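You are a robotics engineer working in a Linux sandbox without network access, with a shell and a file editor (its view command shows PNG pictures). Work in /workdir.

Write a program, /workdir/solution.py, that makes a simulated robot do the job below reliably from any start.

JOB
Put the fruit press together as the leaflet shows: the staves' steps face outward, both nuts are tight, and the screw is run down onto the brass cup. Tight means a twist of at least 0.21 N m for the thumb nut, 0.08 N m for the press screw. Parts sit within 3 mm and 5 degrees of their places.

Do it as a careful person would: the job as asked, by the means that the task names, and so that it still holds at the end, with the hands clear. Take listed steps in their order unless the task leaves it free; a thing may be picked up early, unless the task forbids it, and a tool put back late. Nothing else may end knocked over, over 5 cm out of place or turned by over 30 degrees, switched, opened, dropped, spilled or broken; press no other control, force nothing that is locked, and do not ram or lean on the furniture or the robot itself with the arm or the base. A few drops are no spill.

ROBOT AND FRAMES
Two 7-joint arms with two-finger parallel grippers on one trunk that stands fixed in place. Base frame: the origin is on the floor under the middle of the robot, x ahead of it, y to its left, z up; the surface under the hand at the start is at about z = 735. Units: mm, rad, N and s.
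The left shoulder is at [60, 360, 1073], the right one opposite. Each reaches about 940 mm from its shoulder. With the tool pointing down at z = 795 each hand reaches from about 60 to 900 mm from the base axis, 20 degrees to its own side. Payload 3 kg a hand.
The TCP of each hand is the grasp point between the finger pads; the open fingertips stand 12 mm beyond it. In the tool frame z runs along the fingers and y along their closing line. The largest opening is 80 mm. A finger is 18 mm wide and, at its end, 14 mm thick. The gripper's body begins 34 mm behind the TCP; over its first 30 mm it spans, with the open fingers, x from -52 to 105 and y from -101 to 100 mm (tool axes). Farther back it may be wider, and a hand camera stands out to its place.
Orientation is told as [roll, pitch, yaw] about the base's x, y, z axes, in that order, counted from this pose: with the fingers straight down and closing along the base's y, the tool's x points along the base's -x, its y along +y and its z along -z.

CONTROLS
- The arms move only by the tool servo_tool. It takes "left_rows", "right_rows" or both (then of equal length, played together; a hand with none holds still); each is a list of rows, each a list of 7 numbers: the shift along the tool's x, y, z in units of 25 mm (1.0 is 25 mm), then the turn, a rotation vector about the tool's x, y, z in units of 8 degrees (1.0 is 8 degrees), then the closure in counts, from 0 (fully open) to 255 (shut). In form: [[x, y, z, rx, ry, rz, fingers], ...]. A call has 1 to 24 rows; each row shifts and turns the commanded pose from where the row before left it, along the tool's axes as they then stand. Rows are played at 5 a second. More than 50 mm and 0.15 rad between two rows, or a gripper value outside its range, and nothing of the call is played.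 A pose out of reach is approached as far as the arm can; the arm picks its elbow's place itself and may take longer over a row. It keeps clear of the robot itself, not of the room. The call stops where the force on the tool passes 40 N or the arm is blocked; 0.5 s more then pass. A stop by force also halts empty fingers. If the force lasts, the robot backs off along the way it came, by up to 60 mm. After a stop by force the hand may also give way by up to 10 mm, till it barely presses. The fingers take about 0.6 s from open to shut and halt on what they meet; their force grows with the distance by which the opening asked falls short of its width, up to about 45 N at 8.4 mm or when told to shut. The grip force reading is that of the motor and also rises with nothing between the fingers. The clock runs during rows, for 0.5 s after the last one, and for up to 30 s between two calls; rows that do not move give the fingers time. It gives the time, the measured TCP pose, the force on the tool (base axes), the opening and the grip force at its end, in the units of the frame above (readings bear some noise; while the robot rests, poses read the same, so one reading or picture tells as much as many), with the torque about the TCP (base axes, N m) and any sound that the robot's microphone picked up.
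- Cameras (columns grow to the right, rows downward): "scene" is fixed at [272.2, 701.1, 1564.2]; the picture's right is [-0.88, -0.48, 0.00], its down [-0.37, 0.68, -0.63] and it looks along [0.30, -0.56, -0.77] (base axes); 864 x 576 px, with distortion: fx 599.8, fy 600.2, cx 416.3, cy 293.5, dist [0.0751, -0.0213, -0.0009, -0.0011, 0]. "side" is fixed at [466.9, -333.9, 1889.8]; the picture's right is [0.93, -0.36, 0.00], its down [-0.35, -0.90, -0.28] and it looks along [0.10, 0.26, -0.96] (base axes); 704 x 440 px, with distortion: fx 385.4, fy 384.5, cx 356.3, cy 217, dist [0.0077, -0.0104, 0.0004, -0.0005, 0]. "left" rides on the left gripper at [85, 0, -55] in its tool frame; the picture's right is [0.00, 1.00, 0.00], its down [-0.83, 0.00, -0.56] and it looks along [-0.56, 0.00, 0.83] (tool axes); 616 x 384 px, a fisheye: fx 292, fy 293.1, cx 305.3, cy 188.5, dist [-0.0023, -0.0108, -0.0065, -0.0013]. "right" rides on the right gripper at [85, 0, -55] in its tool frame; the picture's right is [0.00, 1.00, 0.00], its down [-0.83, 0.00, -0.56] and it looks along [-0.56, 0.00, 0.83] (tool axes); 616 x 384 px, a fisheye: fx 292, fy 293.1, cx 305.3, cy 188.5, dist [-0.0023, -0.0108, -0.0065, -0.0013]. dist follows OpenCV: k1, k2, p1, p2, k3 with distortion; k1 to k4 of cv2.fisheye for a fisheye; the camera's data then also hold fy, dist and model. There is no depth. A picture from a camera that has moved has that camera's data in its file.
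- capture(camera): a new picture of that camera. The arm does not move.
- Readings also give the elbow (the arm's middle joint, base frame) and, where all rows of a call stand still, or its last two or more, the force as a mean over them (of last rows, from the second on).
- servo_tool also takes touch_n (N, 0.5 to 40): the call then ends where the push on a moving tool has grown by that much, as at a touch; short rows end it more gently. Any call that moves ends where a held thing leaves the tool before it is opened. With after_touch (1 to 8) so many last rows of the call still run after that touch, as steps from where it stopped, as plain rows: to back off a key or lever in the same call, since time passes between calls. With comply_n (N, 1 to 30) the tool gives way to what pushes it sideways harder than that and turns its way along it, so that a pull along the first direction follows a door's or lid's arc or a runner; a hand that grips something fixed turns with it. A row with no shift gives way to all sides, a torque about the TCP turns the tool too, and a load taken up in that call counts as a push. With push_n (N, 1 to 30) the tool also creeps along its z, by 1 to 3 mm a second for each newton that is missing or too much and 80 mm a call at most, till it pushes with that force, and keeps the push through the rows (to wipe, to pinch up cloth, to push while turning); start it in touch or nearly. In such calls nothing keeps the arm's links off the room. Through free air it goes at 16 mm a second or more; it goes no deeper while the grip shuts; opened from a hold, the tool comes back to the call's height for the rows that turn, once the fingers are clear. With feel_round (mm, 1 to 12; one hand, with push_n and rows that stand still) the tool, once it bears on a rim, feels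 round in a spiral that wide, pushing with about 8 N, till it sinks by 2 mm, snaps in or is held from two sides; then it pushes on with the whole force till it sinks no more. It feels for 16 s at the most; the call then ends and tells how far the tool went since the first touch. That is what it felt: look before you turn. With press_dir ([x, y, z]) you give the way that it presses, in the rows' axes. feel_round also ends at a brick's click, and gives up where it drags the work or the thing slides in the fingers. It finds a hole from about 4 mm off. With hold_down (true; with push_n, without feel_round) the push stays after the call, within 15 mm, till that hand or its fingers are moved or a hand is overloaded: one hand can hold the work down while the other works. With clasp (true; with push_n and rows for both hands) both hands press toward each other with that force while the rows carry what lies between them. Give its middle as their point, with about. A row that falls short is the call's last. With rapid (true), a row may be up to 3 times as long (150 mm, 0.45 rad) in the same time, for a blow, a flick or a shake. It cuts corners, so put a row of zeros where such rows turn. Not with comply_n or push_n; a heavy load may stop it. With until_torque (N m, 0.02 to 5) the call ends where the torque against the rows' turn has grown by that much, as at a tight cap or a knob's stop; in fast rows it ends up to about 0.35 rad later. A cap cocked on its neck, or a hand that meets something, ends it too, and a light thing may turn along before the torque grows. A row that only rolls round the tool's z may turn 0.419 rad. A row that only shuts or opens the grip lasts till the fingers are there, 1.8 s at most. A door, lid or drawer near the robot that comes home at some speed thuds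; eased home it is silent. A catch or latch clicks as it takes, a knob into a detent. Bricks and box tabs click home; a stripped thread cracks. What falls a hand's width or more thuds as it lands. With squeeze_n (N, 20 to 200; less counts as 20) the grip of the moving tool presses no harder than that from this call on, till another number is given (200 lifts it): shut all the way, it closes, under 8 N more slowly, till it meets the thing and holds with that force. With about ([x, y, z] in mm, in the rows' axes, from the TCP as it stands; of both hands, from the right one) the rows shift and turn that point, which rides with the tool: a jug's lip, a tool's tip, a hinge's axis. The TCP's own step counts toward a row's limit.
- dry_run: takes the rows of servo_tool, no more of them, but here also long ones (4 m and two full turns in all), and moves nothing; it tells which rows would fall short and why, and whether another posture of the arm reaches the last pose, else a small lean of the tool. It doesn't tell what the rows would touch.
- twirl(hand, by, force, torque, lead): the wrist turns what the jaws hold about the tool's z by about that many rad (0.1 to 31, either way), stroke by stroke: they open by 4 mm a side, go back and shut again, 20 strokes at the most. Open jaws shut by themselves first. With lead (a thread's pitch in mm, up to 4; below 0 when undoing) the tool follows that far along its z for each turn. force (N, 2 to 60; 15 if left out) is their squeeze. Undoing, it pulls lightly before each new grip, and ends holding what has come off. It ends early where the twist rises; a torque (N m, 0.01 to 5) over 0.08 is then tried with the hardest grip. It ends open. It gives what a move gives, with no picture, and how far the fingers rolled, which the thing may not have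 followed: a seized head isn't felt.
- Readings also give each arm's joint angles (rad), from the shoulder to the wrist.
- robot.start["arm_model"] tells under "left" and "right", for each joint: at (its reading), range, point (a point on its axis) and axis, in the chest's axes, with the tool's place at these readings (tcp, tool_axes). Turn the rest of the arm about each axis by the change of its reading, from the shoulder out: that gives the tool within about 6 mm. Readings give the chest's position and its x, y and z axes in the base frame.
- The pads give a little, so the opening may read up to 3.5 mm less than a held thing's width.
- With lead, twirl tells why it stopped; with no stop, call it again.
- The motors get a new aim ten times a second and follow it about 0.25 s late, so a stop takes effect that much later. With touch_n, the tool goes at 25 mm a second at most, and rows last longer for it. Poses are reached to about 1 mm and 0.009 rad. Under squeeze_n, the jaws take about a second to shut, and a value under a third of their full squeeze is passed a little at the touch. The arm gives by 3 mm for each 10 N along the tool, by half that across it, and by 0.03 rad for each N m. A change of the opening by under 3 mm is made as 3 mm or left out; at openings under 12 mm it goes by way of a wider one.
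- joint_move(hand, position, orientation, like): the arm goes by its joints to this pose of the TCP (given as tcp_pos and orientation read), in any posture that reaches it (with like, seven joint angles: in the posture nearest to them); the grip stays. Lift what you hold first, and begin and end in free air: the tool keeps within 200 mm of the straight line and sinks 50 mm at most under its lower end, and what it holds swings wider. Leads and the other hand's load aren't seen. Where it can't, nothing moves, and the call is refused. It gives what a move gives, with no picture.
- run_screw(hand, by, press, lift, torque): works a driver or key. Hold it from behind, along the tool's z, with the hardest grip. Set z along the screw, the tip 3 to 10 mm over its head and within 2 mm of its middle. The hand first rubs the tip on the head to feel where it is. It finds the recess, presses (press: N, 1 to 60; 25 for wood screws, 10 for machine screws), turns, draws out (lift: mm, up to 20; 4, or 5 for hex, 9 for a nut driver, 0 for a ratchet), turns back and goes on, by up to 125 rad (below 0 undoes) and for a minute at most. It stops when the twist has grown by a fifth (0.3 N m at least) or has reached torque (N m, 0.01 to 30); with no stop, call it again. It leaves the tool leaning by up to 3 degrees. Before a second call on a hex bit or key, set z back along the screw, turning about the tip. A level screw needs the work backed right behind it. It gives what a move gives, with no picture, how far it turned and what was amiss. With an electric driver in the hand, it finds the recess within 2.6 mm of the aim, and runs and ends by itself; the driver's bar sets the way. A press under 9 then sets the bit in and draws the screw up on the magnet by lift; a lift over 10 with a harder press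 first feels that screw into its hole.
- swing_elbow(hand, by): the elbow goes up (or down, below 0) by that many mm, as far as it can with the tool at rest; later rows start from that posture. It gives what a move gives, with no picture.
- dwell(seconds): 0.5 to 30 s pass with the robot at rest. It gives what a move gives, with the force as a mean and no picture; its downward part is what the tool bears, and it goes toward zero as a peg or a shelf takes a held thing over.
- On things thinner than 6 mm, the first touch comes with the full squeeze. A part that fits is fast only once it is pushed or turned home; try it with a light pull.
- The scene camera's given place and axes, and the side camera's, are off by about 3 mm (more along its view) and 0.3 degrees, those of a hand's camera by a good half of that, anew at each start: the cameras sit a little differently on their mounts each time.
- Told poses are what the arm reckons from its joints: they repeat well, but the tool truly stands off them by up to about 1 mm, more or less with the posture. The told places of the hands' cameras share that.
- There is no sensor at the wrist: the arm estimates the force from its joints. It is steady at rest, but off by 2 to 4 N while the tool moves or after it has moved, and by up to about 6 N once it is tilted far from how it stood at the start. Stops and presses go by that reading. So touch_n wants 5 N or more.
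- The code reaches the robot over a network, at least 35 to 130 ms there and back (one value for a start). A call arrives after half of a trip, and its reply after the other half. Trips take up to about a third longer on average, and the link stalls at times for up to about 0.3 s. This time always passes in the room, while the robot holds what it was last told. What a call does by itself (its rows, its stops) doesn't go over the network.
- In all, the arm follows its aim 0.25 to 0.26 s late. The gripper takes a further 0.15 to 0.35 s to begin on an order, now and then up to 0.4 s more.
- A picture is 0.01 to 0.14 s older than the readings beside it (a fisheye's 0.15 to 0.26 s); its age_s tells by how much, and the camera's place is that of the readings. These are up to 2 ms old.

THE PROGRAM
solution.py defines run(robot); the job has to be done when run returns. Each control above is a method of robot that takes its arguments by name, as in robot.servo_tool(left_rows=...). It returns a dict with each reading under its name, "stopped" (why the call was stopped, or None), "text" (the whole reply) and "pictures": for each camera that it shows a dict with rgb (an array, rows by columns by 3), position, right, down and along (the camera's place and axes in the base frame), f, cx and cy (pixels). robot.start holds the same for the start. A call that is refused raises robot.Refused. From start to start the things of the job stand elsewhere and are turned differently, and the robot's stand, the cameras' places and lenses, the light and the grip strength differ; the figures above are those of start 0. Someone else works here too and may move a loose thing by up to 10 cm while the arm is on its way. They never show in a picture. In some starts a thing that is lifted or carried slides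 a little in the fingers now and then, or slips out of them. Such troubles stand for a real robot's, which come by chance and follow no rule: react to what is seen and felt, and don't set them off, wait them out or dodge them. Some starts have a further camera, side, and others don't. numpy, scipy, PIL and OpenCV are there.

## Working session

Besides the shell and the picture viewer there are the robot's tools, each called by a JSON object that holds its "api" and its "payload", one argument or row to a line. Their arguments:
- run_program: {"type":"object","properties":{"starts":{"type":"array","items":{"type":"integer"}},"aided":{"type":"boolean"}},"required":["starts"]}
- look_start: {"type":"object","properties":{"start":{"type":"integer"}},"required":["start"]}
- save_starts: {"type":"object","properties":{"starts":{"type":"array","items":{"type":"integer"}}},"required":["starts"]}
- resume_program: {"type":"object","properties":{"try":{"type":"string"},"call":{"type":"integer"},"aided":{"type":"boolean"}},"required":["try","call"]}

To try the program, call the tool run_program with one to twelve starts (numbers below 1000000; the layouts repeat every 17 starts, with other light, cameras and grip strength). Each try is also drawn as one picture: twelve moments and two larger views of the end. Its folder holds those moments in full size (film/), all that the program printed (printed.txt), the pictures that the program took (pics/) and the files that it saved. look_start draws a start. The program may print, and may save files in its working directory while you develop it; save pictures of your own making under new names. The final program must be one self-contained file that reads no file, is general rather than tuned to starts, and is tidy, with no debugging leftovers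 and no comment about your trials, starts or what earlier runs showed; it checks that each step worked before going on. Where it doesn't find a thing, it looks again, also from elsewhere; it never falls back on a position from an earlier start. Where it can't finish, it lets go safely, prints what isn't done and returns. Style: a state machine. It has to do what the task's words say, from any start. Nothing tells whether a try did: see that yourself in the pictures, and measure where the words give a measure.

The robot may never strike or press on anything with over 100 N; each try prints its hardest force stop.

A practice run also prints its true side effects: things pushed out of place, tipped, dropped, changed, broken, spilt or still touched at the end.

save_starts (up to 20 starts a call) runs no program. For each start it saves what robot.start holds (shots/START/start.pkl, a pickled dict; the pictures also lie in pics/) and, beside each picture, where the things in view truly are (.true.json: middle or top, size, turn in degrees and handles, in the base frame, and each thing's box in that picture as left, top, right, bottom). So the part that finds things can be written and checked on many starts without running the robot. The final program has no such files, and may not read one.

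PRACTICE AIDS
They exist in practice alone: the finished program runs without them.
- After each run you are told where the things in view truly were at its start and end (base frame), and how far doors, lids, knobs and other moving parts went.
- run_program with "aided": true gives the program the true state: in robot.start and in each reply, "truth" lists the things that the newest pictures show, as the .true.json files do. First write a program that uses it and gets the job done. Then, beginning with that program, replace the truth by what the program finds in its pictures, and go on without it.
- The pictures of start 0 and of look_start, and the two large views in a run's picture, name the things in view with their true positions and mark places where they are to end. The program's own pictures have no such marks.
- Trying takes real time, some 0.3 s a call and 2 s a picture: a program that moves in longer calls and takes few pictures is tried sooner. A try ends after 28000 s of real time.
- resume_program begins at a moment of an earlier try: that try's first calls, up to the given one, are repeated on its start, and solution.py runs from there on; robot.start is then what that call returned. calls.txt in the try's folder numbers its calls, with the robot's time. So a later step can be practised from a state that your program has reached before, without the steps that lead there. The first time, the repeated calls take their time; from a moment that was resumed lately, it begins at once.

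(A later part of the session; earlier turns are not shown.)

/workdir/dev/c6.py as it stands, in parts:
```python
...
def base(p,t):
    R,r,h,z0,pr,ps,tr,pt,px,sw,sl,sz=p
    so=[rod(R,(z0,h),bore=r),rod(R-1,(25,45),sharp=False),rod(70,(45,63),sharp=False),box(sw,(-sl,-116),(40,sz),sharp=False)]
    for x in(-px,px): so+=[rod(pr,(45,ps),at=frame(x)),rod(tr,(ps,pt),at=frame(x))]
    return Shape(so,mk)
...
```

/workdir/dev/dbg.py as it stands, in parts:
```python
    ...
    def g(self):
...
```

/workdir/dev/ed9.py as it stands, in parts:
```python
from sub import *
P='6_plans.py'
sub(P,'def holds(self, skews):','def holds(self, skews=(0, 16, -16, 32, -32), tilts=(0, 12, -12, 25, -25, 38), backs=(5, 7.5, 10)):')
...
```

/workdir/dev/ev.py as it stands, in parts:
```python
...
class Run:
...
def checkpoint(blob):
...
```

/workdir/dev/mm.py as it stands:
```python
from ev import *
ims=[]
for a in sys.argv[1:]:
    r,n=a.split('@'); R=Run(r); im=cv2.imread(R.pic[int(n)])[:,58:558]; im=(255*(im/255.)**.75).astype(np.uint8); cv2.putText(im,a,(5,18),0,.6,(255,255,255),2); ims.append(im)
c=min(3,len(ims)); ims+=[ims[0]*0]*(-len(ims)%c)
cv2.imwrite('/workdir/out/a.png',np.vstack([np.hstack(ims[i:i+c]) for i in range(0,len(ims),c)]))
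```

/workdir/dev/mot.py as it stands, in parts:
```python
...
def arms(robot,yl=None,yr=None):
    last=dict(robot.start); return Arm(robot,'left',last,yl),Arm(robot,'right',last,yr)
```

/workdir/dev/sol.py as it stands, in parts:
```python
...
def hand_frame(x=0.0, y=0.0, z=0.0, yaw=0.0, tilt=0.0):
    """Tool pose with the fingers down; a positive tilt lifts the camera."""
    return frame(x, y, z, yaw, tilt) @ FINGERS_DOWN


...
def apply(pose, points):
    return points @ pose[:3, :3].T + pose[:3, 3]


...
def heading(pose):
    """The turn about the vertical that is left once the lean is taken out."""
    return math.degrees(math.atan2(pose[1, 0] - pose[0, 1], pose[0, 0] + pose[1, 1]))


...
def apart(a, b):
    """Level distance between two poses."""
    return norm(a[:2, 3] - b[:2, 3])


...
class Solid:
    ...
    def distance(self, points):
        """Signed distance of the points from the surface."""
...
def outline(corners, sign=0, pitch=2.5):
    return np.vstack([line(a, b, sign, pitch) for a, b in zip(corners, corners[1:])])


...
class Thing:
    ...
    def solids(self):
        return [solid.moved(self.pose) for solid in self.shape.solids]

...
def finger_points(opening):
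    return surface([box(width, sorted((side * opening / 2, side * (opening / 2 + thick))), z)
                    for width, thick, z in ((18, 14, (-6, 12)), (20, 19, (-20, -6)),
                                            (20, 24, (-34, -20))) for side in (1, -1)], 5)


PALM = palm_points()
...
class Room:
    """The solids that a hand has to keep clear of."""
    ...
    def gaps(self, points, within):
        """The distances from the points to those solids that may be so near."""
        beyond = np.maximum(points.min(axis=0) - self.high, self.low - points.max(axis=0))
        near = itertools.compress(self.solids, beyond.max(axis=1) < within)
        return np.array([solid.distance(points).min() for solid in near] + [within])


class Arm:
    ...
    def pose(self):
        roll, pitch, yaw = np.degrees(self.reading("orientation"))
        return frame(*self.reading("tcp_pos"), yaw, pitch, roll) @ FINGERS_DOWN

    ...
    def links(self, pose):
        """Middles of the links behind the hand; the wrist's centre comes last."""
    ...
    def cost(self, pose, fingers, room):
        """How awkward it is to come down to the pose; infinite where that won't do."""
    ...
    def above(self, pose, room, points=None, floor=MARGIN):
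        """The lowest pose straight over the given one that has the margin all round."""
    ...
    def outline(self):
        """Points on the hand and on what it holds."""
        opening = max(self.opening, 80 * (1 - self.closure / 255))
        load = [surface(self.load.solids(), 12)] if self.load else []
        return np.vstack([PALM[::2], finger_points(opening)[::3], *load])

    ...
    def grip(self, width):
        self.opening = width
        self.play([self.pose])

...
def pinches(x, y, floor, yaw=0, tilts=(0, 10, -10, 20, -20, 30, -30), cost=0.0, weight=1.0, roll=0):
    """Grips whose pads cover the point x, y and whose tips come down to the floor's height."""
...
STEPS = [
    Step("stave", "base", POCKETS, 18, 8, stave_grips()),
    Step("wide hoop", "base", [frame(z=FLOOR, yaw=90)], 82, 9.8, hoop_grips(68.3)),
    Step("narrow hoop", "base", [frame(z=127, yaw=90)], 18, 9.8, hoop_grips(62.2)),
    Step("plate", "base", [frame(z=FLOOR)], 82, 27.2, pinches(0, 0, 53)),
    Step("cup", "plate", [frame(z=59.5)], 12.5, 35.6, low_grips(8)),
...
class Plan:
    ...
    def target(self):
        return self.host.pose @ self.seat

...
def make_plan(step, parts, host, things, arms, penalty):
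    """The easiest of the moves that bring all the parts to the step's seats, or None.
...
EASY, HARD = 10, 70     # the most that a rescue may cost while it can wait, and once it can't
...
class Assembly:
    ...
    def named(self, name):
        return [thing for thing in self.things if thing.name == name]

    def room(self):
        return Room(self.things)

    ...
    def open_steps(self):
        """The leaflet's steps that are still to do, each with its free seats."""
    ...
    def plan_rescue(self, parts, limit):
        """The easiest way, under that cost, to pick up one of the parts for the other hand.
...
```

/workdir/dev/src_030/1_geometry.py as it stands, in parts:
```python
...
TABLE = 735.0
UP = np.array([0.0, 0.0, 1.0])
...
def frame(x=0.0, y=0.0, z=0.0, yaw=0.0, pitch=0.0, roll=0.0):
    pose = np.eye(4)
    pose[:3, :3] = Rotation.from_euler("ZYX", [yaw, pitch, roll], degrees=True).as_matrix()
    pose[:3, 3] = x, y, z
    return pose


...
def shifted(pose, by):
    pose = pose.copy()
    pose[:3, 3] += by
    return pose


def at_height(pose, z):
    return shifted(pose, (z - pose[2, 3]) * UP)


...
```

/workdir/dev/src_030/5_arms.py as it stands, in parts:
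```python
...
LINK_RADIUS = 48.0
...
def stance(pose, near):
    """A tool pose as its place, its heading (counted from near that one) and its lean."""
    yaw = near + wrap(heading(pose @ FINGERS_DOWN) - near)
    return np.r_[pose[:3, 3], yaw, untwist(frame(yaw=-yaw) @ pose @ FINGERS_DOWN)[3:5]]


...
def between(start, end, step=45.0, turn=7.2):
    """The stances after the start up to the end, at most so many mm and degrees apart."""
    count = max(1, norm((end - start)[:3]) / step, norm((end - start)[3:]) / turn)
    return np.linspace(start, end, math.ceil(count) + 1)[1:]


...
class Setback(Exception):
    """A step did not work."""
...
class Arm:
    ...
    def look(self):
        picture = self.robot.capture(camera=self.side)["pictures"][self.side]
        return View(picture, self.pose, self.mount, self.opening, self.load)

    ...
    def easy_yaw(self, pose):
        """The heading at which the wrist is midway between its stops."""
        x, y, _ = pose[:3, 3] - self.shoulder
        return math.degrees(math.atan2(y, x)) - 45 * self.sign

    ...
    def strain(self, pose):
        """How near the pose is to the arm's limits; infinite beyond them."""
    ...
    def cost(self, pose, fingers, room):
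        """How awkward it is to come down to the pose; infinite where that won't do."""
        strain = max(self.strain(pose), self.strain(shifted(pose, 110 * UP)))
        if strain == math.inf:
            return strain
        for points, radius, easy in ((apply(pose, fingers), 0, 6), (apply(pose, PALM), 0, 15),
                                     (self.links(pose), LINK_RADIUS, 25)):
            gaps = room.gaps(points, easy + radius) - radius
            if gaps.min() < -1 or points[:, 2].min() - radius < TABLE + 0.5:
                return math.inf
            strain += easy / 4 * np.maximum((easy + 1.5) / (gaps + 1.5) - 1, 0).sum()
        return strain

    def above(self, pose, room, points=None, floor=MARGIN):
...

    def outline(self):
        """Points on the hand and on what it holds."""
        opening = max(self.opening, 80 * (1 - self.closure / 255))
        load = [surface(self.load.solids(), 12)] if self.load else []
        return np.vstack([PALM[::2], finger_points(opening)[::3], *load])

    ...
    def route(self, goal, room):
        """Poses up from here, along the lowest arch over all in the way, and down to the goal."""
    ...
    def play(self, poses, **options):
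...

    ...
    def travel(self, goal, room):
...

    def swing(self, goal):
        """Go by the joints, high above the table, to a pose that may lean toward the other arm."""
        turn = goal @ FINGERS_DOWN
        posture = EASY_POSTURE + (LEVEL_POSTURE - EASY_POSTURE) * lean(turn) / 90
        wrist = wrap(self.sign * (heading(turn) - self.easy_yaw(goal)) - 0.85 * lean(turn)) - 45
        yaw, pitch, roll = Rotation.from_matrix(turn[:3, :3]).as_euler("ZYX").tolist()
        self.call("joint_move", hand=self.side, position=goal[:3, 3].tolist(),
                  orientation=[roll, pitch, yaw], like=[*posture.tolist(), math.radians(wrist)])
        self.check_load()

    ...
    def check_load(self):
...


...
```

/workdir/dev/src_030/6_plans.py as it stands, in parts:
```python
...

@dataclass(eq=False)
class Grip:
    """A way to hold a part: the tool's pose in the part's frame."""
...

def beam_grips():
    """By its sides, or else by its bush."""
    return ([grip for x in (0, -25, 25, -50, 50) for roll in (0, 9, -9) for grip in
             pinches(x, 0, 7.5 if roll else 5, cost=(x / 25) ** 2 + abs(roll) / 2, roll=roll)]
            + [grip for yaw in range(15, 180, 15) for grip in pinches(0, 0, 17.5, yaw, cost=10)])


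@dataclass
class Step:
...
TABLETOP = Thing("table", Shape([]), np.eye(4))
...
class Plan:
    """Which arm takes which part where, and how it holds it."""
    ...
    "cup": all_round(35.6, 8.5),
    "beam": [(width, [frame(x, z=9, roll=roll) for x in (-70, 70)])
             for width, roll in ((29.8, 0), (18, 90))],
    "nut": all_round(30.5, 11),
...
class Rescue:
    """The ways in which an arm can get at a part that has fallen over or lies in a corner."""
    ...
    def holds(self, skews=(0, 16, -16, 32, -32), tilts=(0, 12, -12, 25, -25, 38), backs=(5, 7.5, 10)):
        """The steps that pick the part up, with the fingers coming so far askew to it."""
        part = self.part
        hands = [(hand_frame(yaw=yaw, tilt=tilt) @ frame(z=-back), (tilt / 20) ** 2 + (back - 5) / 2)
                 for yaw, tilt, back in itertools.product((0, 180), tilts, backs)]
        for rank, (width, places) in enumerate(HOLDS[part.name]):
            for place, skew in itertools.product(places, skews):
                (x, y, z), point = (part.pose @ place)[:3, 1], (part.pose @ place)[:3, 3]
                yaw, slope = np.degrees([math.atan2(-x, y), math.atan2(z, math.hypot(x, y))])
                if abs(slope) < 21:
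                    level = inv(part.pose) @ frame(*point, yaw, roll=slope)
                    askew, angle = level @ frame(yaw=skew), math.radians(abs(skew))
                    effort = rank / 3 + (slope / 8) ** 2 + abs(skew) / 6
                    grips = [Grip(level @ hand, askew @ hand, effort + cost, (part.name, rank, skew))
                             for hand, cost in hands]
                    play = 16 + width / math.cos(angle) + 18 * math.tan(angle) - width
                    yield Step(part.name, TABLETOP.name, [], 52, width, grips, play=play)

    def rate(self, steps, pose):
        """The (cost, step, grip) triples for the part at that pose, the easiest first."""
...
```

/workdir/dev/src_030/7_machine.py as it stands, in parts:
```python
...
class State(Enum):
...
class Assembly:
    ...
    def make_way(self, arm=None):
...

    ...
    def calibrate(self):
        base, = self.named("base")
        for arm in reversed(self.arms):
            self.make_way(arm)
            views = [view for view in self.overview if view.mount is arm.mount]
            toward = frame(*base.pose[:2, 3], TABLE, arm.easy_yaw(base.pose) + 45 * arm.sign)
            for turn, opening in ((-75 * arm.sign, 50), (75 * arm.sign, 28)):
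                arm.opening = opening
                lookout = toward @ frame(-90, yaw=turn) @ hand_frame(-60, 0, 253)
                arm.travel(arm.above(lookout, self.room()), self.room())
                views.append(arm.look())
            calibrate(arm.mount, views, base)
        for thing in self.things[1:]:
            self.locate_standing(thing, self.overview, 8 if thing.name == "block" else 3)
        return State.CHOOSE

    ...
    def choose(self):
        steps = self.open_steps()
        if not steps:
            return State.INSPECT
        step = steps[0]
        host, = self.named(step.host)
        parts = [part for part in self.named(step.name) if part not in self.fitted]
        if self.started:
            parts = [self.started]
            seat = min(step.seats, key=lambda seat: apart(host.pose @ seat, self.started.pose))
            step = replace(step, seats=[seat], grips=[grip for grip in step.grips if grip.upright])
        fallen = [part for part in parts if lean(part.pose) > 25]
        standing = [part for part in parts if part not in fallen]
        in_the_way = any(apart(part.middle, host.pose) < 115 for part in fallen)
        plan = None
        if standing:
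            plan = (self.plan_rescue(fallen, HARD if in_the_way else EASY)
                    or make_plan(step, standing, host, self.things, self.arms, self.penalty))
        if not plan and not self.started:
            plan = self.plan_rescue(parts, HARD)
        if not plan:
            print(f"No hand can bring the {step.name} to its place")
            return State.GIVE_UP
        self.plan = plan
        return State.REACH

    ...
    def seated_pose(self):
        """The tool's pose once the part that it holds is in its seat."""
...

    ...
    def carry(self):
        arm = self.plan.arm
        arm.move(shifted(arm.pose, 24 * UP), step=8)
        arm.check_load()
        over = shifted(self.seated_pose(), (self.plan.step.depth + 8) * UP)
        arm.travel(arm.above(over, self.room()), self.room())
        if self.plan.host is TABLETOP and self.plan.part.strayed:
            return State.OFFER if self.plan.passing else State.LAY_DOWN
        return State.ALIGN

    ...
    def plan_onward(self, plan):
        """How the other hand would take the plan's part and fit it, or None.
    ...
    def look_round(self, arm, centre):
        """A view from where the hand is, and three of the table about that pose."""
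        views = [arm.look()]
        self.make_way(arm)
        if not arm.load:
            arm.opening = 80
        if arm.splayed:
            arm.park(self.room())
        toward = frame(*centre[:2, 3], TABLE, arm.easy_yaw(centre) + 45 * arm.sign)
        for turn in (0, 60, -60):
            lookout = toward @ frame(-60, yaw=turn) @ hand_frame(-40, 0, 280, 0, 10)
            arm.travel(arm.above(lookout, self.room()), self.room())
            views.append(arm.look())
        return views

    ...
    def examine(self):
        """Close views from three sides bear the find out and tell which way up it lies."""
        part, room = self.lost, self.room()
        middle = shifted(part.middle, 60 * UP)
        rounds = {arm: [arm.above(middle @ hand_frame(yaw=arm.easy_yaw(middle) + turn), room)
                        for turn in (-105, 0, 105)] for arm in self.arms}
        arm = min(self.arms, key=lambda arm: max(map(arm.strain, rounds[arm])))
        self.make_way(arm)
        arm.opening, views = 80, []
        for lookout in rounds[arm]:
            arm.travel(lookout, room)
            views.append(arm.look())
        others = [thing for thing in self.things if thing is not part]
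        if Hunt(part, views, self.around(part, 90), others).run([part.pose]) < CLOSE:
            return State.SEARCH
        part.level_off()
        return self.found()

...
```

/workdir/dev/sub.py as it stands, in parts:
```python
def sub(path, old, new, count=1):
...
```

```bash
cd /workdir/dev; grep -h "twirl.*stopped" ../runs/030_start6[05]/log.txt | cut -d'|' -f3 | sort | uniq -c; python3 mm.py 030_start65@138 030_start65@140 030_start65@142 030_start65@146 030_start65@149 030_start65@151; cat > w6.py <<'E'
from ev import *
R=Run('030_start65')
A=checkpoint([c for c in R.D['checks'] if c[1]=='EXAMINE'][0][2])
for t in A.things: print(t.name,t.pose[:3,3].round(),end='; ')
arm=A.arms[0]; arm.readings['left_gripper_width']=80; arm.closure=0
print()
for s in ([522.8,69.4,837.8,-77.6],[522,69,820,-77],[522,69,802,-77]):
    p=hand_frame(*s)
    print(s,sorted((round(Room([t]).gaps(apply(p,arm.outline()),99).min()),t.name) for t in A.things)[:3],sorted((round(Room([t]).gaps(arm.links(p),199).min()-48),t.name) for t in A.things)[:2], arm.above(p,A.room())[2,3])
E
python3 w6.py
```

```text
      5 stopped: the twist at the wrist rose to the torque asked for
base [659. -94. 735.]; leaflet [ 874. -121.  735.]; rack [666. 100. 735.]; stave [582.  72. 743.]; stave [707. 126. 743.]; stave [750.  75. 743.]; screw [ 580. -417.  735.]; block [ 581. -417.  735.]; beam [ 794. -369.  735.]; wide hoop [531. 318. 735.]; narrow hoop [770. 262. 735.]; plate [ 517. -301.  735.]; cup [471. -86. 735.]; nut [ 553. -558.  735.]; nut [ 480. -416.  735.]; stave [603. -97. 780.]; stave [ 616. -130.  780.]; stave [639. -43. 780.]; stave [ 644. -149.  780.]; stave [611. -64. 781.]; stave [703. -60. 781.]; stave [508. 118. 741.]; 
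[522.8, 69.4, 837.8, -77.6] [(1, 'stave'), (56, 'base'), (66, 'rack')] [(100, 'base'), (102, 'stave')] 871.6976641211406
[522, 69, 820, -77] [(-2, 'stave'), (48, 'rack'), (56, 'base')] [(86, 'stave'), (97, 'base')] 871.0746372598063
[522, 69, 802, -77] [(-7, 'stave'), (30, 'rack'), (49, 'stave')] [(70, 'stave'), (95, 'base')] 874.3038503335787
```

View /workdir/out/a.png

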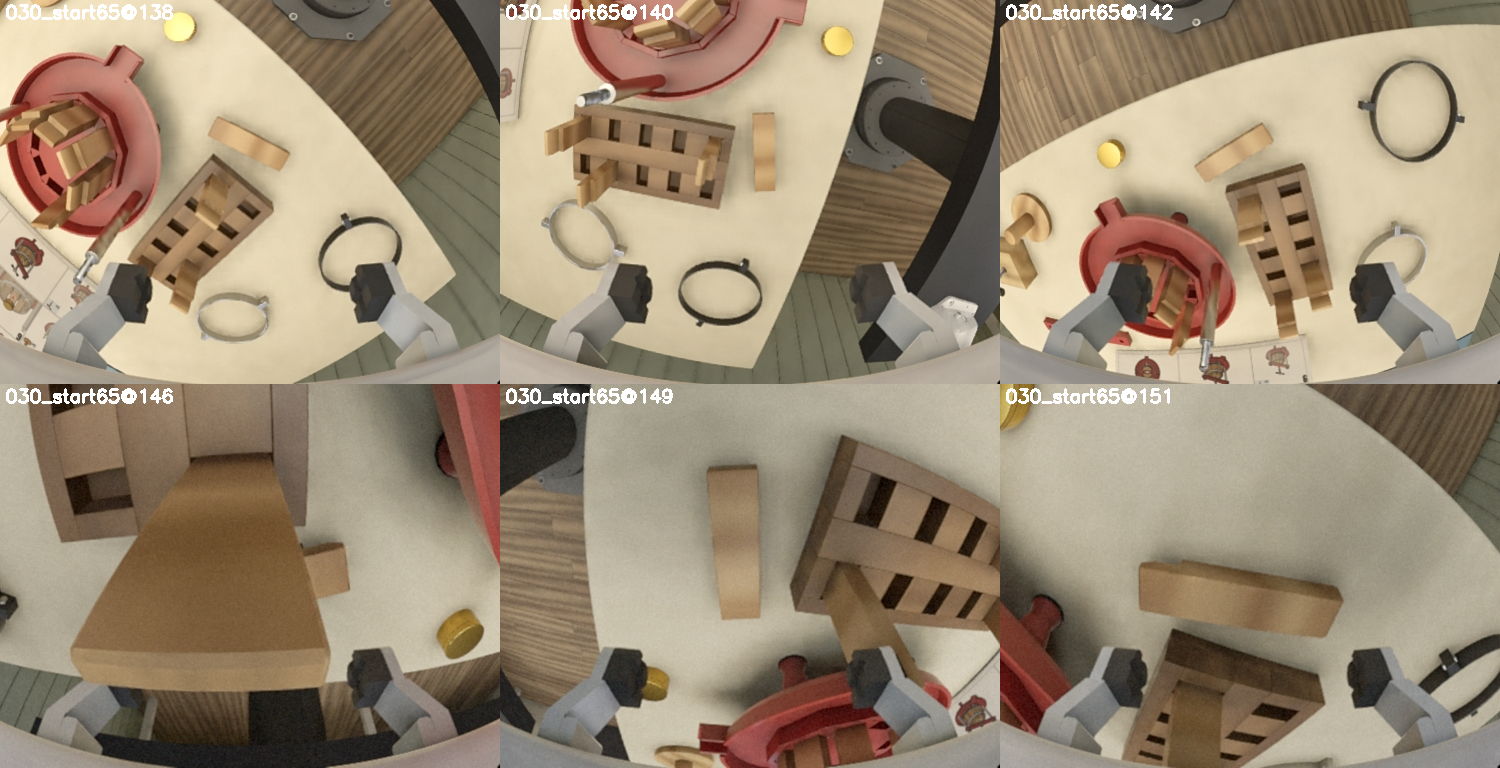

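```bash
cd /workdir/dev; sed -n 1,40p ../src/1_geometry.py; cat resume.py only_staves.py; grep -n "travel(\|\.above(" ../src/*.py
```

```text
"""Put the fruit press together.

The hand cameras survey the table and are calibrated on the press base. A state
machine then fetches the parts in the leaflet's order, measures each one before
the grasp and again in the fingers, sets it in its place by touch and checks
it. Last it tightens the nuts and runs the screw down onto the cup.

Lengths are in mm, angles in degrees, poses are 4 x 4 matrices.
"""
import itertools
import math
import operator
from collections import Counter
from dataclasses import dataclass, field, replace
from enum import Enum, auto

import cv2
import numpy as np
from scipy.optimize import linear_sum_assignment
from scipy.spatial.transform import Rotation

TABLE = 735.0
UP = np.array([0.0, 0.0, 1.0])
FINGERS_DOWN = np.diag([-1.0, 1.0, -1.0, 1.0])
inv = np.linalg.inv
norm = np.linalg.norm
first = operator.itemgetter(0)


# ---------------------------------------------------------------- geometry

def frame(x=0.0, y=0.0, z=0.0, yaw=0.0, pitch=0.0, roll=0.0):
    pose = np.eye(4)
    pose[:3, :3] = Rotation.from_euler("ZYX", [yaw, pitch, roll], degrees=True).as_matrix()
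    pose[:3, 3] = x, y, z
    return pose


def hand_frame(x=0.0, y=0.0, z=0.0, yaw=0.0, tilt=0.0):
    """Tool pose with the fingers down; a positive tilt lifts the camera."""
import sys,pickle,base64,subprocess
run,n=sys.argv[1],int(sys.argv[2])
C=[c for c in pickle.load(open(f'/workdir/runs/{run}/events.pkl','rb'))['checks'] if c[0]<=n and (len(sys.argv)<4 or c[1]==sys.argv[3])][-1]
subprocess.run('./build.sh 1 dev/dbg.py',shell=True,cwd='/workdir')
open('/workdir/solution.py','a').write(f"\n_RESUME=({C[0]},{C[1]!r},{base64.b64encode(C[2])!r})\n")
if len(sys.argv)>4: open('/workdir/solution.py','a').write(open(sys.argv[4]).read())
print('resume',run,'call',C[0],C[1],len(C[2]))
_open = Assembly.open_steps
Assembly.open_steps = lambda self: [s for s in _open(self) if s.name == 'stave']
../src/5_arms.py:199:        heights = np.array([self.above(pose_of(s), room, points, floor)[2, 3] for s in track])
../src/5_arms.py:239:    def travel(self, goal, room):
../src/5_arms.py:264:            self.travel(self.rest, room)
../src/7_machine.py:188:                arm.travel(arm.above(lookout, self.room()), self.room())
../src/7_machine.py:228:        arm.travel(arm.above(shifted(pick, 45 * UP), self.room()), self.room())
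../src/7_machine.py:272:        arm.travel(arm.above(over, self.room()), self.room())
../src/7_machine.py:324:        top = arm.above(shifted(arm.pose, 45 * UP), self.room())
../src/7_machine.py:566:            arm.travel(arm.above(lookout, self.room()), self.room())
../src/7_machine.py:639:        rounds = {arm: [arm.above(middle @ hand_frame(yaw=arm.easy_yaw(middle) + turn), room)
../src/7_machine.py:645:            arm.travel(lookout, room)
```

```bash
cd /workdir/dev; cat > ed11.py <<'E'
from sub import *
between('5_arms.py','    def travel(self, goal, room):','    def swing(','''    def travel(self, goal, room):
        """Go to the lowest free pose over the goal."""
        for _ in range(2):
            if not self.play(self.route(self.above(goal, room), room)):
                return
            self.check_load()
        raise Setback(f"the {self.side} arm was stopped on its way")

    def look_from(self, goal, room):
        """A view from over the goal, or from as near to it as the arm gets."""
        with suppress(Setback):
            self.travel(goal, room)
        return self.look()

''')
sub('1_geometry.py','from collections import Counter\n','from collections import Counter\nfrom contextlib import suppress\n')
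sub('5_arms.py','''    def outline(self):''','''    def facing(self, pose):
        """The frame on the table under the pose whose x points away from the shoulder."""
        return frame(*pose[:2, 3], TABLE, self.easy_yaw(pose) + 45 * self.sign)

    def close_up(self, target, turn, room):
        """The (cost, pose) pair of an easy close look at the target, the wrist turned about so far."""
        rated, centre = [], at_height(self.facing(target), target[2, 3])
        for tilt, share in itertools.product((0, -15, 15, 30), (1, 0.5)):
            pose = centre @ frame(pitch=-tilt) @ hand_frame(0, 0, 60, share * turn - 45 * self.sign)
            pose = self.above(pose, room)
            rated.append((min(self.strain(pose), 20) + abs(tilt) / 15 + 6 * (1 - share), pose))
        return min(rated, key=first)

    def outline(self):''')
sub('7_machine.py','''            toward = frame(*base.pose[:2, 3], TABLE, arm.easy_yaw(base.pose) + 45 * arm.sign)
''','')
sub('7_machine.py','''                lookout = toward @ frame(-90, yaw=turn) @ hand_frame(-60, 0, 253)
                arm.travel(arm.above(lookout, self.room()), self.room())
                views.append(arm.look())
''','''                lookout = arm.facing(base.pose) @ frame(-90, yaw=turn) @ hand_frame(-60, 0, 253)
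                views.append(arm.look_from(lookout, self.room()))
''')
sub('7_machine.py','arm.travel(arm.above(shifted(pick, 45 * UP), self.room()), self.room())','arm.travel(shifted(pick, 45 * UP), self.room())')
sub('7_machine.py','''        over = shifted(self.seated_pose(), (self.plan.step.depth + 8) * UP)
        arm.travel(arm.above(over, self.room()), self.room())
''','''        arm.travel(shifted(self.seated_pose(), (self.plan.step.depth + 8) * UP), self.room())
''')
sub('7_machine.py','''        toward = frame(*centre[:2, 3], TABLE, arm.easy_yaw(centre) + 45 * arm.sign)
        for turn in (0, 60, -60):
            lookout = toward @ frame(-60, yaw=turn) @ hand_frame(-40, 0, 280, 0, 10)
            arm.travel(arm.above(lookout, self.room()), self.room())
            views.append(arm.look())
''','''        for turn in (0, 60, -60):
            lookout = arm.facing(centre) @ frame(-60, yaw=turn) @ hand_frame(-40, 0, 280, 0, 10)
            views.append(arm.look_from(lookout, self.room()))
''')
between('7_machine.py','        middle = shifted(part.middle, 60 * UP)','        others = [thing for thing in self.things if thing is not part]','''        rounds = {arm: [arm.close_up(part.middle, turn, room) for turn in (-105, 0, 105)]
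                  for arm in self.arms}
        arm = min(self.arms, key=lambda arm: sum(map(first, rounds[arm])))
        self.make_way(arm)
        arm.opening = 80
        views = [arm.look_from(lookout, room) for _, lookout in rounds[arm]]
''')
E
python3 ed11.py; cd ..; ./build.sh; cat > dev/t_beam.py <<'E'

_open = Assembly.open_steps
Assembly.open_steps = lambda self: [s for s in _open(self) if s.name == 'beam']
Assembly.inspect = lambda self: State.DONE
_beam, = [s for s in STEPS if s.name == 'beam']
_choose = Assembly.choose
def choose(self):
    _beam.grips = [g for g in _beam.grips if g.cost >= 10 and abs(stance(g.pose, 0)[3]) > 5]
    return _choose(self)
Assembly.choose = choose
E
python3 dev/resume.py 030_start62 269 CHOOSE dev/t_beam.py
```

```text
resume 030_start62 call 269 CHOOSE 4968
```

{"api": "resume_program", "payload": {
  "try": "030_start62",
  "call": 269
}}

```text
start 62: the program ran to its end; ended at 550 s after 16 calls; force stops 0; side effects: none; picture: runs/031_start62/film.png
truly, at the start (base frame, mm): press base middle [516.0, 9.0, 837.0], turned -90.0 degrees; stave middle [406.0, 231.0, 793.0], turned -90.0 degrees; stave middle [406.0, 179.0, 793.0], turned -90.0 degrees; stave middle [448.0, 231.0, 793.0], turned -90.0 degrees; stave middle [448.0, 179.0, 793.0], turned -90.0 degrees; stave middle [490.0, 231.0, 793.0], turned -90.0 degrees; stave middle [490.0, 179.0, 793.0], turned -90.0 degrees; stave middle [532.0, 231.0, 793.0], turned -90.0 degrees; stave middle [532.0, 179.0, 793.0], turned -90.0 degrees; stave middle [574.0, 231.0, 793.0], turned -90.0 degrees; stave middle [574.0, 179.0, 793.0], turned -90.0 degrees; wide hoop middle [438.0, 417.0, 743.0], turned -28.0 degrees; narrow hoop middle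 [753.0, 315.0, 743.0], turned -120.0 degrees; pressing plate middle [378.0, -210.0, 771.0], turned 169.0 degrees; thrust cup middle [551.0, -192.0, 743.0], turned 103.0 degrees; press beam middle [684.0, -289.0, 748.0], turned 93.0 degrees
truly, at the end (base frame, mm): press base middle [516.0, 9.0, 837.0], turned -90.0 degrees; stave middle [543.0, -45.0, 830.0], turned 17.0 degrees; stave middle [508.0, -45.0, 830.0], turned -19.0 degrees; stave middle [582.0, 8.0, 830.0], turned 90.0 degrees; stave middle [470.0, 9.0, 830.0], turned -91.0 degrees; stave middle [509.0, 62.0, 830.0], turned -162.0 degrees; stave middle [480.0, -24.0, 830.0], turned -55.0 degrees; stave middle [481.0, 42.0, 830.0], turned -127.0 degrees; stave middle [543.0, 61.0, 830.0], turned 162.0 degrees; stave middle [571.0, -25.0, 830.0], turned 54.0 degrees; stave middle [571.0, 41.0, 830.0], turned 125.0 degrees; wide hoop middle [525.0, 9.0, 806.0], turned 179.0 degrees; narrow hoop middle [526.0, 9.0, 870.0], turned 179.0 degrees; pressing plate middle [527.0, 10.0, 834.0], turned 149.0 degrees; thrust cup middle [527.0, 10.0, 866.0], turned 23.0 degrees; press beam middle [526.0, 8.0, 920.0], turned 89.0 degrees
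time 549.9 cpu 2
```

```bash
cd /workdir; cut -c1-190 runs/031_start62/log.txt; cd dev; cat > w7.py <<'E'
from ev import *
import sys
seen=set()
for d in sorted(glob.glob('/workdir/runs/030_*')+glob.glob('/workdir/runs/02[0-2]_*'),reverse=True):
    name=d.split('/')[-1]; lay=int(name.split('start')[1])%17
    if lay in seen: continue
    try:
        R=Run(name)
        for n,st,blob in R.D['checks']:
            if st=='CHOOSE':
                A=checkpoint(blob)
                if A.open_steps() and A.open_steps()[0].name=='beam': break
        else: continue
    except Exception as e: continue
    seen.add(lay)
    step=A.open_steps()[0]; part,=A.named('beam'); base,=A.named('base')
    fingers=finger_points(step.opening); room=Room([t for t in A.things if t is not part])
    rows={}
    for g in step.grips:
        s=stance(g.pose,0); x=int(round(s[0]/25)*25) if g.cost<10 or abs(s[3])<5 else 'bush'
        own=g.cost-(10 if x=='bush' else (x/25)**2)
        for arm in A.arms:
            for turn in (0,180):
                p=part.pose@frame(yaw=turn)@g.approach
                pick=arm.cost(p,fingers,room); put=min(arm.cost(base.pose@step.seats[0]@frame(yaw=t)@g.pose,fingers,room) for t in (0,180))
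                rows[x]=min(rows.get(x,np.inf),pick+put+own)
    print(lay,name,' '.join('%s: %5.1f'%kv for kv in rows.items()))
E
python3 w7.py
```

```text
CHOOSE after #269 cpu 1
===== beam right grip [-0.7 0.7 30.9 135.0 -0.0 10.0] () seat [0 0 172 0 0 0]
REACH after #269 cpu 1
  #270 t530 r 16  [683.6 -288.8 809.1 48.2 0.3 9.8] F[0.5 1.8 2.5] Tz 0.4 w 46.2  
    @271 beam m0.82 [-0.6 -0.1 0.0 0.0 0.0 -0.0] -> [683.9 -288.7 735.0 -86.9]
GRASP after #272 cpu 2
  #273 t533 r 11 touch_n=8 [685.4 -288.2 766.6 47.7 0.2 10.2] F[3.1 2.2 2.2] Tz 0.45 w 46.2  
    @274 beam m0.80 [0.1 0.1 0.0 0.0 0.0 -0.0] -> [684.1 -288.8 735.0 -86.9]
  #275 t534 r 1  [685.2 -287.8 766.8 48.2 -0.1 10.2] F[2.9 2.9 1.0] Tz 0.39 w 26.9  
CARRY after #275 cpu 2
  #276 t535 r 4  [684.8 -288.3 790.1 48.1 -0.1 10.2] F[2.9 2.4 -3.7] Tz 0.12 w 26.9  
  #277 t540 r 20  [528.2 9.9 995.3 44.4 0.2 10.0] F[1.0 1.2 -5.2] Tz 0.35 w 26.9  
ALIGN after #277 cpu 2
  #279 t541 r 2  [517.5 10.0 995.9 44.4 0.2 10.0] F[0.7 2.5 -2.9] Tz 0.22 w 26.9  
    @280 beam(held) m0.78 [0.2 -0.1 1.0 -0.2 -0.2 0.2] -> [0.2 -0.1 1.0 -0.2 -0.2 0.2]
    @280 base m0.80 [0.2 -0.1 -0.2 0.0 0.0 0.1] -> [525.9 8.6 735.0 -90.4]
INSERT after #280 cpu 2
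  #281 t543 r 8 touch_n=10 [526.4 9.1 974.9 44.4 -0.3 9.9] F[1.8 -0.7 -1.6] Tz 0.47 w 26.9  
  #282 t547 r 16 touch_n=6 [526.9 9.6 938.7 44.9 -0.3 10.3] F[2.0 2.2 -0.3] Tz 0.33 w 26.9  stopped in row 16 (right hand): TOUCH
RELEASE after #282 cpu 2
  #283 t548 r 1  [527.0 9.6 938.9 44.9 -0.3 10.3] F[1.7 1.8 2.6] Tz 0.32 w 46.2  
  #284 t550 r 5  [527.3 10.2 984.0 44.9 -0.4 10.3] F[1.7 1.2 0.3] Tz 0.14 w 46.2  
    @285 beam m0.79 [-0.0 0.1 0.4 -0.2 0.3 -0.1] -> [526.0 8.5 907.3 -90.4]
CHOOSE after #285 cpu 2
14 030_start65 0:   1.6 -25:   1.5 25:   1.8 -50:   1.5 50:   2.6 bush:   1.3
13 030_start64 0:   1.4 -25:   2.2 25:   1.3 -50:   3.0 50:   1.3 bush:   1.1
12 030_start63 0:   inf -25:   inf 25:  82.0 -50:  14.4 50:  15.2 bush: 117.9
11 030_start62 0:  33.1 -25:  17.1 25:  16.0 -50:   2.3 50:   3.0 bush:   1.6
9 030_start60 0:  20.1 -25:   8.7 25:   8.1 -50:   6.4 50:   7.4 bush:   2.9
8 030_start59 0:   6.0 -25:   4.2 25:   3.6 -50:   2.1 50:   1.5 bush:   1.3
7 030_start58 0:   1.3 -25:   1.3 25:   1.3 -50:   1.3 50:   1.3 bush:   1.2
6 030_start57 0:   4.3 -25:   4.6 25:   4.1 -50:   4.6 50:   4.0 bush:   2.2
5 030_start56 0:   1.5 -25:   1.5 25:   1.5 -50:   1.6 50:   1.7 bush:   1.2
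4 030_start55 0:  25.2 -25:  22.3 25:  12.1 -50:   5.3 50:   4.2 bush:   2.3
3 030_start54 0:   2.6 -25:   2.0 25:   2.9 -50:   2.0 50:   4.0 bush:   1.9
2 022_start53 0:   4.2 -25:   1.9 25:   2.2 -50:   1.9 50:   2.2 bush:   1.4
0 022_start51 0:   6.8 -25:   6.4 25:   5.6 -50:   1.8 50:   2.1 bush:   1.3
16 022_start50 0:   1.3 -25:   1.3 25:   1.3 -50:   1.3 50:   1.4 bush:   1.2
15 022_start49 0:   6.0 -25:   5.7 25:   4.6 -50:   1.2 50:   1.5 bush:   1.3
10 022_start44 0:   3.4 -25:   2.0 25:   4.6 -50:   1.9 50:   4.1 bush:   2.8
1 022_start35 0:   9.3 -25:   8.3 25:   8.4 -50:   7.6 50:   8.0 bush:   5.3
```

```bash
cd /workdir/dev; cat > w8.py <<'E'
from ev import *
import sys,collections
seen=set()
for d in sorted(glob.glob('/workdir/runs/030_*')+glob.glob('/workdir/runs/02[0-2]_*'),reverse=True):
    name=d.split('/')[-1]; lay=int(name.split('start')[1])%17
    if lay in seen: continue
    try:
        R=Run(name); out=collections.defaultdict(list)
        for n,st,blob in R.D['checks']:
            if st=='REACH':
                A=checkpoint(blob); p=A.plan
                if p.passing: continue
                f=finger_points(p.step.opening); room=Room([t for t in A.things if t is not p.part])
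                out[p.part.name].append((p.arm.cost(p.part.pose@p.grip.approach,f,room)+p.grip.cost, p.arm.cost(p.target@p.grip.pose,f,room)))
    except Exception as e: continue
    if 'screw' not in out: continue
    seen.add(lay)
    print(lay,name,' '.join('%s %.0f/%.0f'%(k[:4],*np.max(v,axis=0)) for k,v in out.items()))
E
python3 w8.py
```

```text
14 030_start65 stav 3/4 wide 2/1 narr 1/1 plat 1/3 cup 1/3 beam 1/1 nut 1/1 scre 1/1
13 030_start64 stav 2/2 wide 1/1 narr 2/1 plat 1/2 cup 2/2 beam 1/1 nut 1/1 scre 1/1
12 030_start63 stav 5/2 wide 2/1 narr 3/1 plat 0/2 cup 1/4 beam 18/1 nut 2/1 scre 1/1
9 030_start60 stav 1/3 wide 1/1 narr 2/1 plat 1/2 cup 0/3 beam 8/1 nut 0/1 scre 1/1
8 030_start59 stav 2/4 wide 3/2 narr 2/1 plat 1/2 cup 1/3 beam 4/1 nut 1/1 scre 1/1
7 030_start58 stav 2/1 wide 1/1 narr 2/1 plat 1/2 cup 1/2 beam 1/1 nut 2/1 scre 0/1
6 030_start57 stav 3/3 wide 1/2 narr 1/1 plat 0/2 cup 9/3 beam 4/1 nut 10/1 scre 1/1
5 030_start56 stav 2/4 wide 2/1 narr 1/1 plat 0/1 cup 0/2 beam 1/1 nut 0/1 scre 1/1
4 030_start55 stav 2/2 wide 1/1 narr 2/1 plat 1/2 cup 14/1 beam 7/1 nut 1/1 scre 1/1
3 030_start54 stav 3/10 wide 1/2 narr 2/1 plat 1/3 cup 1/3 beam 1/1 nut 2/1 scre 1/4
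2 022_start53 stav 2/4 wide 1/3 narr 2/1 plat 0/2 cup 0/3 beam 2/1 nut 3/3 scre 1/1
0 022_start51 stav 5/2 wide 1/4 narr 2/1 plat 0/2 cup 12/1 beam 5/1 nut 1/1 scre 1/1
16 022_start50 stav 1/3 wide 1/1 narr 1/1 plat 0/2 cup 0/3 beam 1/1 nut 2/1 scre 1/1
15 022_start49 stav 3/2 wide 1/1 narr 1/1 plat 1/2 cup 0/2 beam 5/0 nut 2/1 scre 0/1
11 022_start45 stav 2/2 wide 1/1 narr 1/1 plat 1/2 cup 4/2 beam 6/1 nut 0/1 scre 1/1
10 022_start44 stav 2/3 wide 2/1 narr 2/1 plat 1/2 cup 123/1 beam 2/1 nut 1/1 scre 1/2
1 022_start35 stav 2/4 wide 3/1 narr 2/1 plat 1/2 cup 0/3 beam 9/1 nut 0/1 scre 1/1
```

```bash
cd /workdir/dev; cat > w9.py <<'E'
from ev import *
import sys
def at(name,what):
    R=Run(name)
    for n,st,blob in R.D['checks']:
        if st=='CHOOSE':
            A=checkpoint(blob)
            if A.open_steps() and A.open_steps()[0].name==what:
                if not hasattr(A,'table'): A.table=np.array([[300,1000],[-600,600]])
                return A,n
def tell(A,plan,tag):
    if not plan: print(tag,None); return
    f=finger_points(plan.step.opening); p=plan.part.pose@plan.grip.approach; arm=plan.arm
    oth=[t for t in A.things if t is not plan.part]
    print(tag,arm.side,'drag'*plan.dragging,'pass'*plan.passing,'cost %.1f strain %.1f grip %.1f'%(arm.cost(p,f,Room(oth)),arm.strain(p),plan.grip.cost),stance(p,0).round(),
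      'palm %.1f %s'%min((Room([t]).gaps(apply(p,PALM),99).min(),t.name) for t in oth),'fing %.1f %s'%min((Room([t]).gaps(apply(p,f),99).min(),t.name) for t in oth),
      'link %.0f %s'%min((Room([t]).gaps(arm.links(p),199).min()-48,t.name) for t in oth), (plan.seat-plan.part.pose)[:2,3].round() if plan.dragging else '')
if __name__=='__main__':
  for a in sys.argv[1:]:
    name,what=a.split(':'); A,n=at(name,what); step=A.open_steps()[0]; parts=[p for p in A.named(what) if p not in A.fitted]
    print(name,n,parts[0].pose[:2,3].round(),'base',A.named('base')[0].pose[:2,3].round(),'leaflet',A.named('leaflet')[0].pose[:2,3].round(),round(heading(A.named('leaflet')[0].pose)))
    tell(A,make_plan(step,parts,*A.named(step.host),A.things,A.arms,A.penalty),'  direct')
    t=time.time(); tell(A,A.plan_rescue(parts,HARD),'  rescue'); print('  %.0f s'%(time.time()-t))
E
python3 w9.py 030_start61:cup 022_start44:cup 030_start55:cup 030_start63:beam
```

```text
030_start61 281 [821.  20.] base [648.  68.] leaflet [878. 127.] 0
  direct left   cost 107.1 strain 6.7 grip 10.6 [824.  18. 757. 140.  -0.  15.] palm 0.8 base fing 21.5 leaflet link 7 stave 
  rescue None
  3 s
022_start44 249 [821.  20.] base [648.  69.] leaflet [884. 127.] 0
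  direct left   cost 112.0 strain 6.7 grip 10.6 [824.  18. 757. 140.  -0.  15.] palm 0.3 base fing 27.1 leaflet link 7 stave 
  rescue None
  3 s
030_start55 245 [818. -89.] base [632.   5.] leaflet [909. -34.] -4
  direct right   cost 9.2 strain 5.4 grip 5.1 [817. -89. 756. 150.   0.   6.] palm 33.3 base fing 15.6 beam link 15 base 
  rescue right drag  cost 6.2 strain 4.1 grip 1.6 [818. -87. 766.  90.   0. -25.] palm 10.6 base fing 46.8 beam link 46 screw [ -7. -39.]
  65 s
030_start63 261 [ 838. -214.] base [ 652. -169.] leaflet [ 907. -110.] 3
  direct right   cost 8.1 strain 2.2 grip 9.5 [ 843. -266.  757.   95.   -9.  -20.] palm 7.3 leaflet fing 33.0 leaflet link 49 base 
  rescue right  pass cost 7.8 strain 1.5 grip 8.1 [ 844. -286.  751.   65.   -0.  -25.] palm 6.2 base fing 24.1 leaflet link 67 narrow hoop 
  4 s
```

```bash
cd /workdir/dev; cat > w10.py <<'E'
from w9 import *
for a in sys.argv[1:]:
    name,what=a.split(':'); A,n=at(name,what); step=A.open_steps()[0]; parts=[p for p in A.named(what) if p not in A.fitted]
    print(name)
    tell(A,make_plan(step,parts,*A.named(step.host),A.things,A.arms,A.penalty),'  now')
    for roll in (5,9,13):
        grips=[g for r in (roll,-roll) for g in pinches(0,0,7,0,(0,6,12,18,24,30,-10),0,roll=r)]
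        plan=make_plan(replace(step,grips=grips),parts,*A.named(step.host),A.things,A.arms,A.penalty)
        tell(A,plan,'  roll %d'%roll)
    plan=make_plan(step,parts,*A.named(step.host),A.things,A.arms,A.penalty)
    pts=apply(plan.part.pose@plan.grip.approach,PALM); b=A.named('base')[0]
    for i,s in enumerate(b.solids()):
        d=s.distance(pts)
        if d.min()<8: print('    solid',i,round(d.min(),1),PALM[d.argmin()].round())
E
python3 w10.py 030_start61:cup 022_start44:cup 030_start55:cup 022_start51:cup 030_start57:cup
```

```text
030_start61
  now left   cost 107.1 strain 6.7 grip 10.6 [824.  18. 757. 140.  -0.  15.] palm 0.8 base fing 21.5 leaflet link 7 stave 
  roll 5 left   cost 122.0 strain 5.8 grip 0.4 [820.  21. 756. 169.   5.  12.] palm -0.5 base fing 40.0 leaflet link 10 stave 
  roll 9 left   cost 156.8 strain 6.4 grip 0.8 [820.  22. 756. 139.   9.  18.] palm -0.7 base fing 23.3 leaflet link 5 narrow hoop 
  roll 13 None
    solid 0 0.8 [-52.  16. -53.]
022_start44
  now left   cost 112.0 strain 6.7 grip 10.6 [824.  18. 757. 140.  -0.  15.] palm 0.3 base fing 27.1 leaflet link 7 stave 
  roll 5 left   cost 132.0 strain 6.2 grip 0.4 [820.  21. 756. 159.   5.  12.] palm -0.8 base fing 39.8 leaflet link 11 stave 
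  roll 9 left   cost 131.5 strain 6.2 grip 0.4 [820.  22. 756. 159.   9.  12.] palm -0.8 base fing 39.5 leaflet link 10 stave 
  roll 13 None
    solid 0 0.3 [-52.  16. -53.]
030_start55
  now right   cost 9.2 strain 5.4 grip 5.1 [817. -89. 756. 150.   0.   6.] palm 33.3 base fing 15.6 beam link 15 base 
  roll 5 right   cost 4.9 strain 4.9 grip 0.2 [817. -91. 755. 110.  -5. -10.] palm 17.8 leaflet fing 27.4 beam link 28 base 
  roll 9 right   cost 4.7 strain 4.1 grip 0.2 [817. -91. 755. 119.  -9. -10.] palm 21.3 beam fing 20.0 beam link 23 base 
  roll 13 None
022_start51
  now right   cost 6.9 strain 0.6 grip 5.0 [ 610. -288.  755.   80.    0.    0.] palm 4.8 base fing 31.0 base link 35 screw 
  roll 5 right   cost 7.3 strain 0.6 grip 0.0 [ 610. -288.  754.   70.    5.   -0.] palm 5.2 base fing 23.4 base link 27 screw 
  roll 9 right   cost 7.1 strain 0.6 grip 0.0 [ 611. -288.  754.   70.    9.   -0.] palm 6.8 base fing 23.9 base link 22 screw 
  roll 13 None
    solid 0 4.8 [-52.   8. -46.]
030_start57
  now right   cost 8.0 strain 5.2 grip 0.8 [ 852. -144.  750.   30.   -0.  -10.] palm 15.8 base fing 50.8 leaflet link 21 narrow hoop 
  roll 5 right   cost 5.3 strain 5.3 grip 0.4 [ 852. -145.  756. -159.   -5.   12.] palm 33.1 base fing 56.2 leaflet link 26 narrow hoop 
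  roll 9 right   cost 4.6 strain 4.6 grip 0.4 [ 852. -145.  756. -169.   -9.   12.] palm 34.1 leaflet fing 62.1 leaflet link 25 narrow hoop 
  roll 13 None
```

```bash
cd /workdir/dev; cat > ed12.py <<'E'
from sub import *
between('6_plans.py','def beam_grips():','@dataclass\nclass Step','''def beam_grips():
    """By its sides or by its bush; held far off its middle, it may sag in the fingers."""
    sides = [grip for x, cost in ((0, 0), (-25, 3), (25, 3), (50, POOR)) for roll in (0, 9, -9)
             for grip in pinches(x, 0, 7.5 if roll else 5, cost=cost + abs(roll) / 2, roll=roll)]
    return sides + [grip for yaw in range(15, 180, 15) for grip in pinches(0, 0, 17.5, yaw, cost=4)]


''')
sub('6_plans.py','''@dataclass(eq=False)
class Grip:''','''POOR = 30       # the cost of a grip that is used only if the part can't be got to a better place


@dataclass(eq=False)
class Grip:''')
sub('6_plans.py','''    "beam": [(width, [frame(x, z=9, roll=roll) for x in (-70, 70)])
             for width, roll in ((29.8, 0), (18, 90))],''','''    "beam": [(width, [frame(x, z=9, roll=roll) for x in (-off, off)]) for off in (32, 50, 70)
             for width, roll in ((29.8, 0), (18, 90))],''')
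sub('6_plans.py','''                    effort = rank / 3 + (slope / 8) ** 2 + abs(skew) / 6
''','''                    sag = (apart(part.pose @ place, part.middle) / 33) ** 4
                    effort = rank / 3 + (slope / 8) ** 2 + abs(skew) / 6 + sag
''')
sub('7_machine.py','''        if not plan and not self.started:
            plan = self.plan_rescue(parts, HARD)
''','''        if not self.started and (not plan or plan.grip.cost >= POOR):
            plan = self.plan_rescue(parts, HARD) or plan
''')
sub('5_arms.py','''        for points, radius, easy in ((apply(pose, fingers), 0, 6), (apply(pose, PALM), 0, 15),
                                     (self.links(pose), LINK_RADIUS, 25)):
            gaps = room.gaps(points, easy + radius) - radius
            if gaps.min() < -1 or points[:, 2].min() - radius < TABLE + 0.5:
                return math.inf
            strain += easy / 4 * np.maximum((easy + 1.5) / (gaps + 1.5) - 1, 0).sum()
''','''        for points, radius, easy in ((apply(pose, fingers), 0, 6), (apply(pose, PALM), 0, 15),
                                     (self.links(pose), LINK_RADIUS, 25)):
            gaps = room.gaps(points, easy + radius) - radius
            if gaps.min() < -easy / 6 or points[:, 2].min() - radius < TABLE + 0.5:
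                return math.inf
            gaps = np.interp(gaps, (-5, 0, easy), (-1.4, 0, easy)) if gaps.min() < -1 else gaps
            strain += easy / 4 * np.maximum((easy + 1.5) / (gaps + 1.5) - 1, 0).sum()
''')
E
python3 ed12.py; python3 - <<'E'
from sub import *
sub('5_arms.py','''            gaps = np.interp(gaps, (-5, 0, easy), (-1.4, 0, easy)) if gaps.min() < -1 else gaps
            strain += easy / 4 * np.maximum((easy + 1.5) / (gaps + 1.5) - 1, 0).sum()
''','''            strain += easy / 4 * ((easy + 1.5) / (gaps.clip(-1, easy) + 1.5) - 1).sum()
''')
E
cd ..; ./build.sh; cd dev; python3 w9.py 030_start63:beam 030_start62:beam 030_start61:cup; cat > w11.py <<'E'
from w9 import *
R=Run('030_start63')
A=checkpoint([c for c in R.D['checks'] if c[1]=='CHOOSE' and c[0]==288][0][2])
part,=A.named('beam')
tell(A,A.plan_rescue([part],HARD),'fallen')
for arm in A.arms:
    rs=Rescue(part,arm,Room([t for t in A.things if t is not part]),A.table); seen=set()
    for c,step,g in rs.rate(rs.holds([0]),part.pose):
        k=(g.kind,round(stance(g.pose,0)[0]/10))
        if c<40 and k not in seen:
            seen.add(k); print(arm.side,round(c,1),g.kind,g.pose[:3,3].round(),bool(A.plan_onward(Plan(step,arm,part,g,TABLETOP,part.pose,passing=True))))
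E
python3 w11.py
```

```text
030_start63 261 [ 838. -214.] base [ 652. -169.] leaflet [ 907. -110.] 3
  direct right   cost 8.8 strain 2.9 grip 35.5 [ 843. -266.  757.  -85.    9.   20.] palm 7.3 leaflet fing 33.0 leaflet link 49 base 
  rescue right  pass cost 7.8 strain 1.5 grip 29.7 [ 844. -286.  751.   65.    0.  -25.] palm 6.2 base fing 24.1 leaflet link 67 narrow hoop 
  2 s
030_start62 269 [ 684. -289.] base [526.   9.] leaflet [750. -81.] 5
  direct right   cost 0.6 strain 0.6 grip 4.2 [ 685. -289.  766.   48.    0.   10.] palm 17.9 block fing 35.1 block link 82 screw 
  rescue right  pass cost 1.7 strain 0.9 grip 5.2 [ 686. -323.  751.  109.   -0.  -12.] palm 12.1 leaflet fing 24.4 block link 68 screw 
  6 s
030_start61 281 [821.  20.] base [648.  68.] leaflet [878. 127.] 0
  direct left   cost 107.1 strain 6.7 grip 10.6 [824.  18. 757. 140.  -0.  15.] palm 0.8 base fing 21.5 leaflet link 7 stave 
  rescue None
  4 s
fallen right  pass cost 2.9 strain 0.9 grip 9.4 [540.  32. 755.  14.   0. -12.] palm 11.0 base fing 3.2 rack link 63 base 
left 22.9 ('beam', 5, 0) [70.  5.  9.] True
left 26.5 ('beam', 3, 0) [56.  8.  9.] True
left 29.1 ('beam', 5, 0) [76.  8.  9.] True
right 23.0 ('beam', 5, 0) [70.  5.  9.] True
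right 26.5 ('beam', 3, 0) [56.  8.  9.] True
right 29.1 ('beam', 5, 0) [76.  8.  9.] True
```

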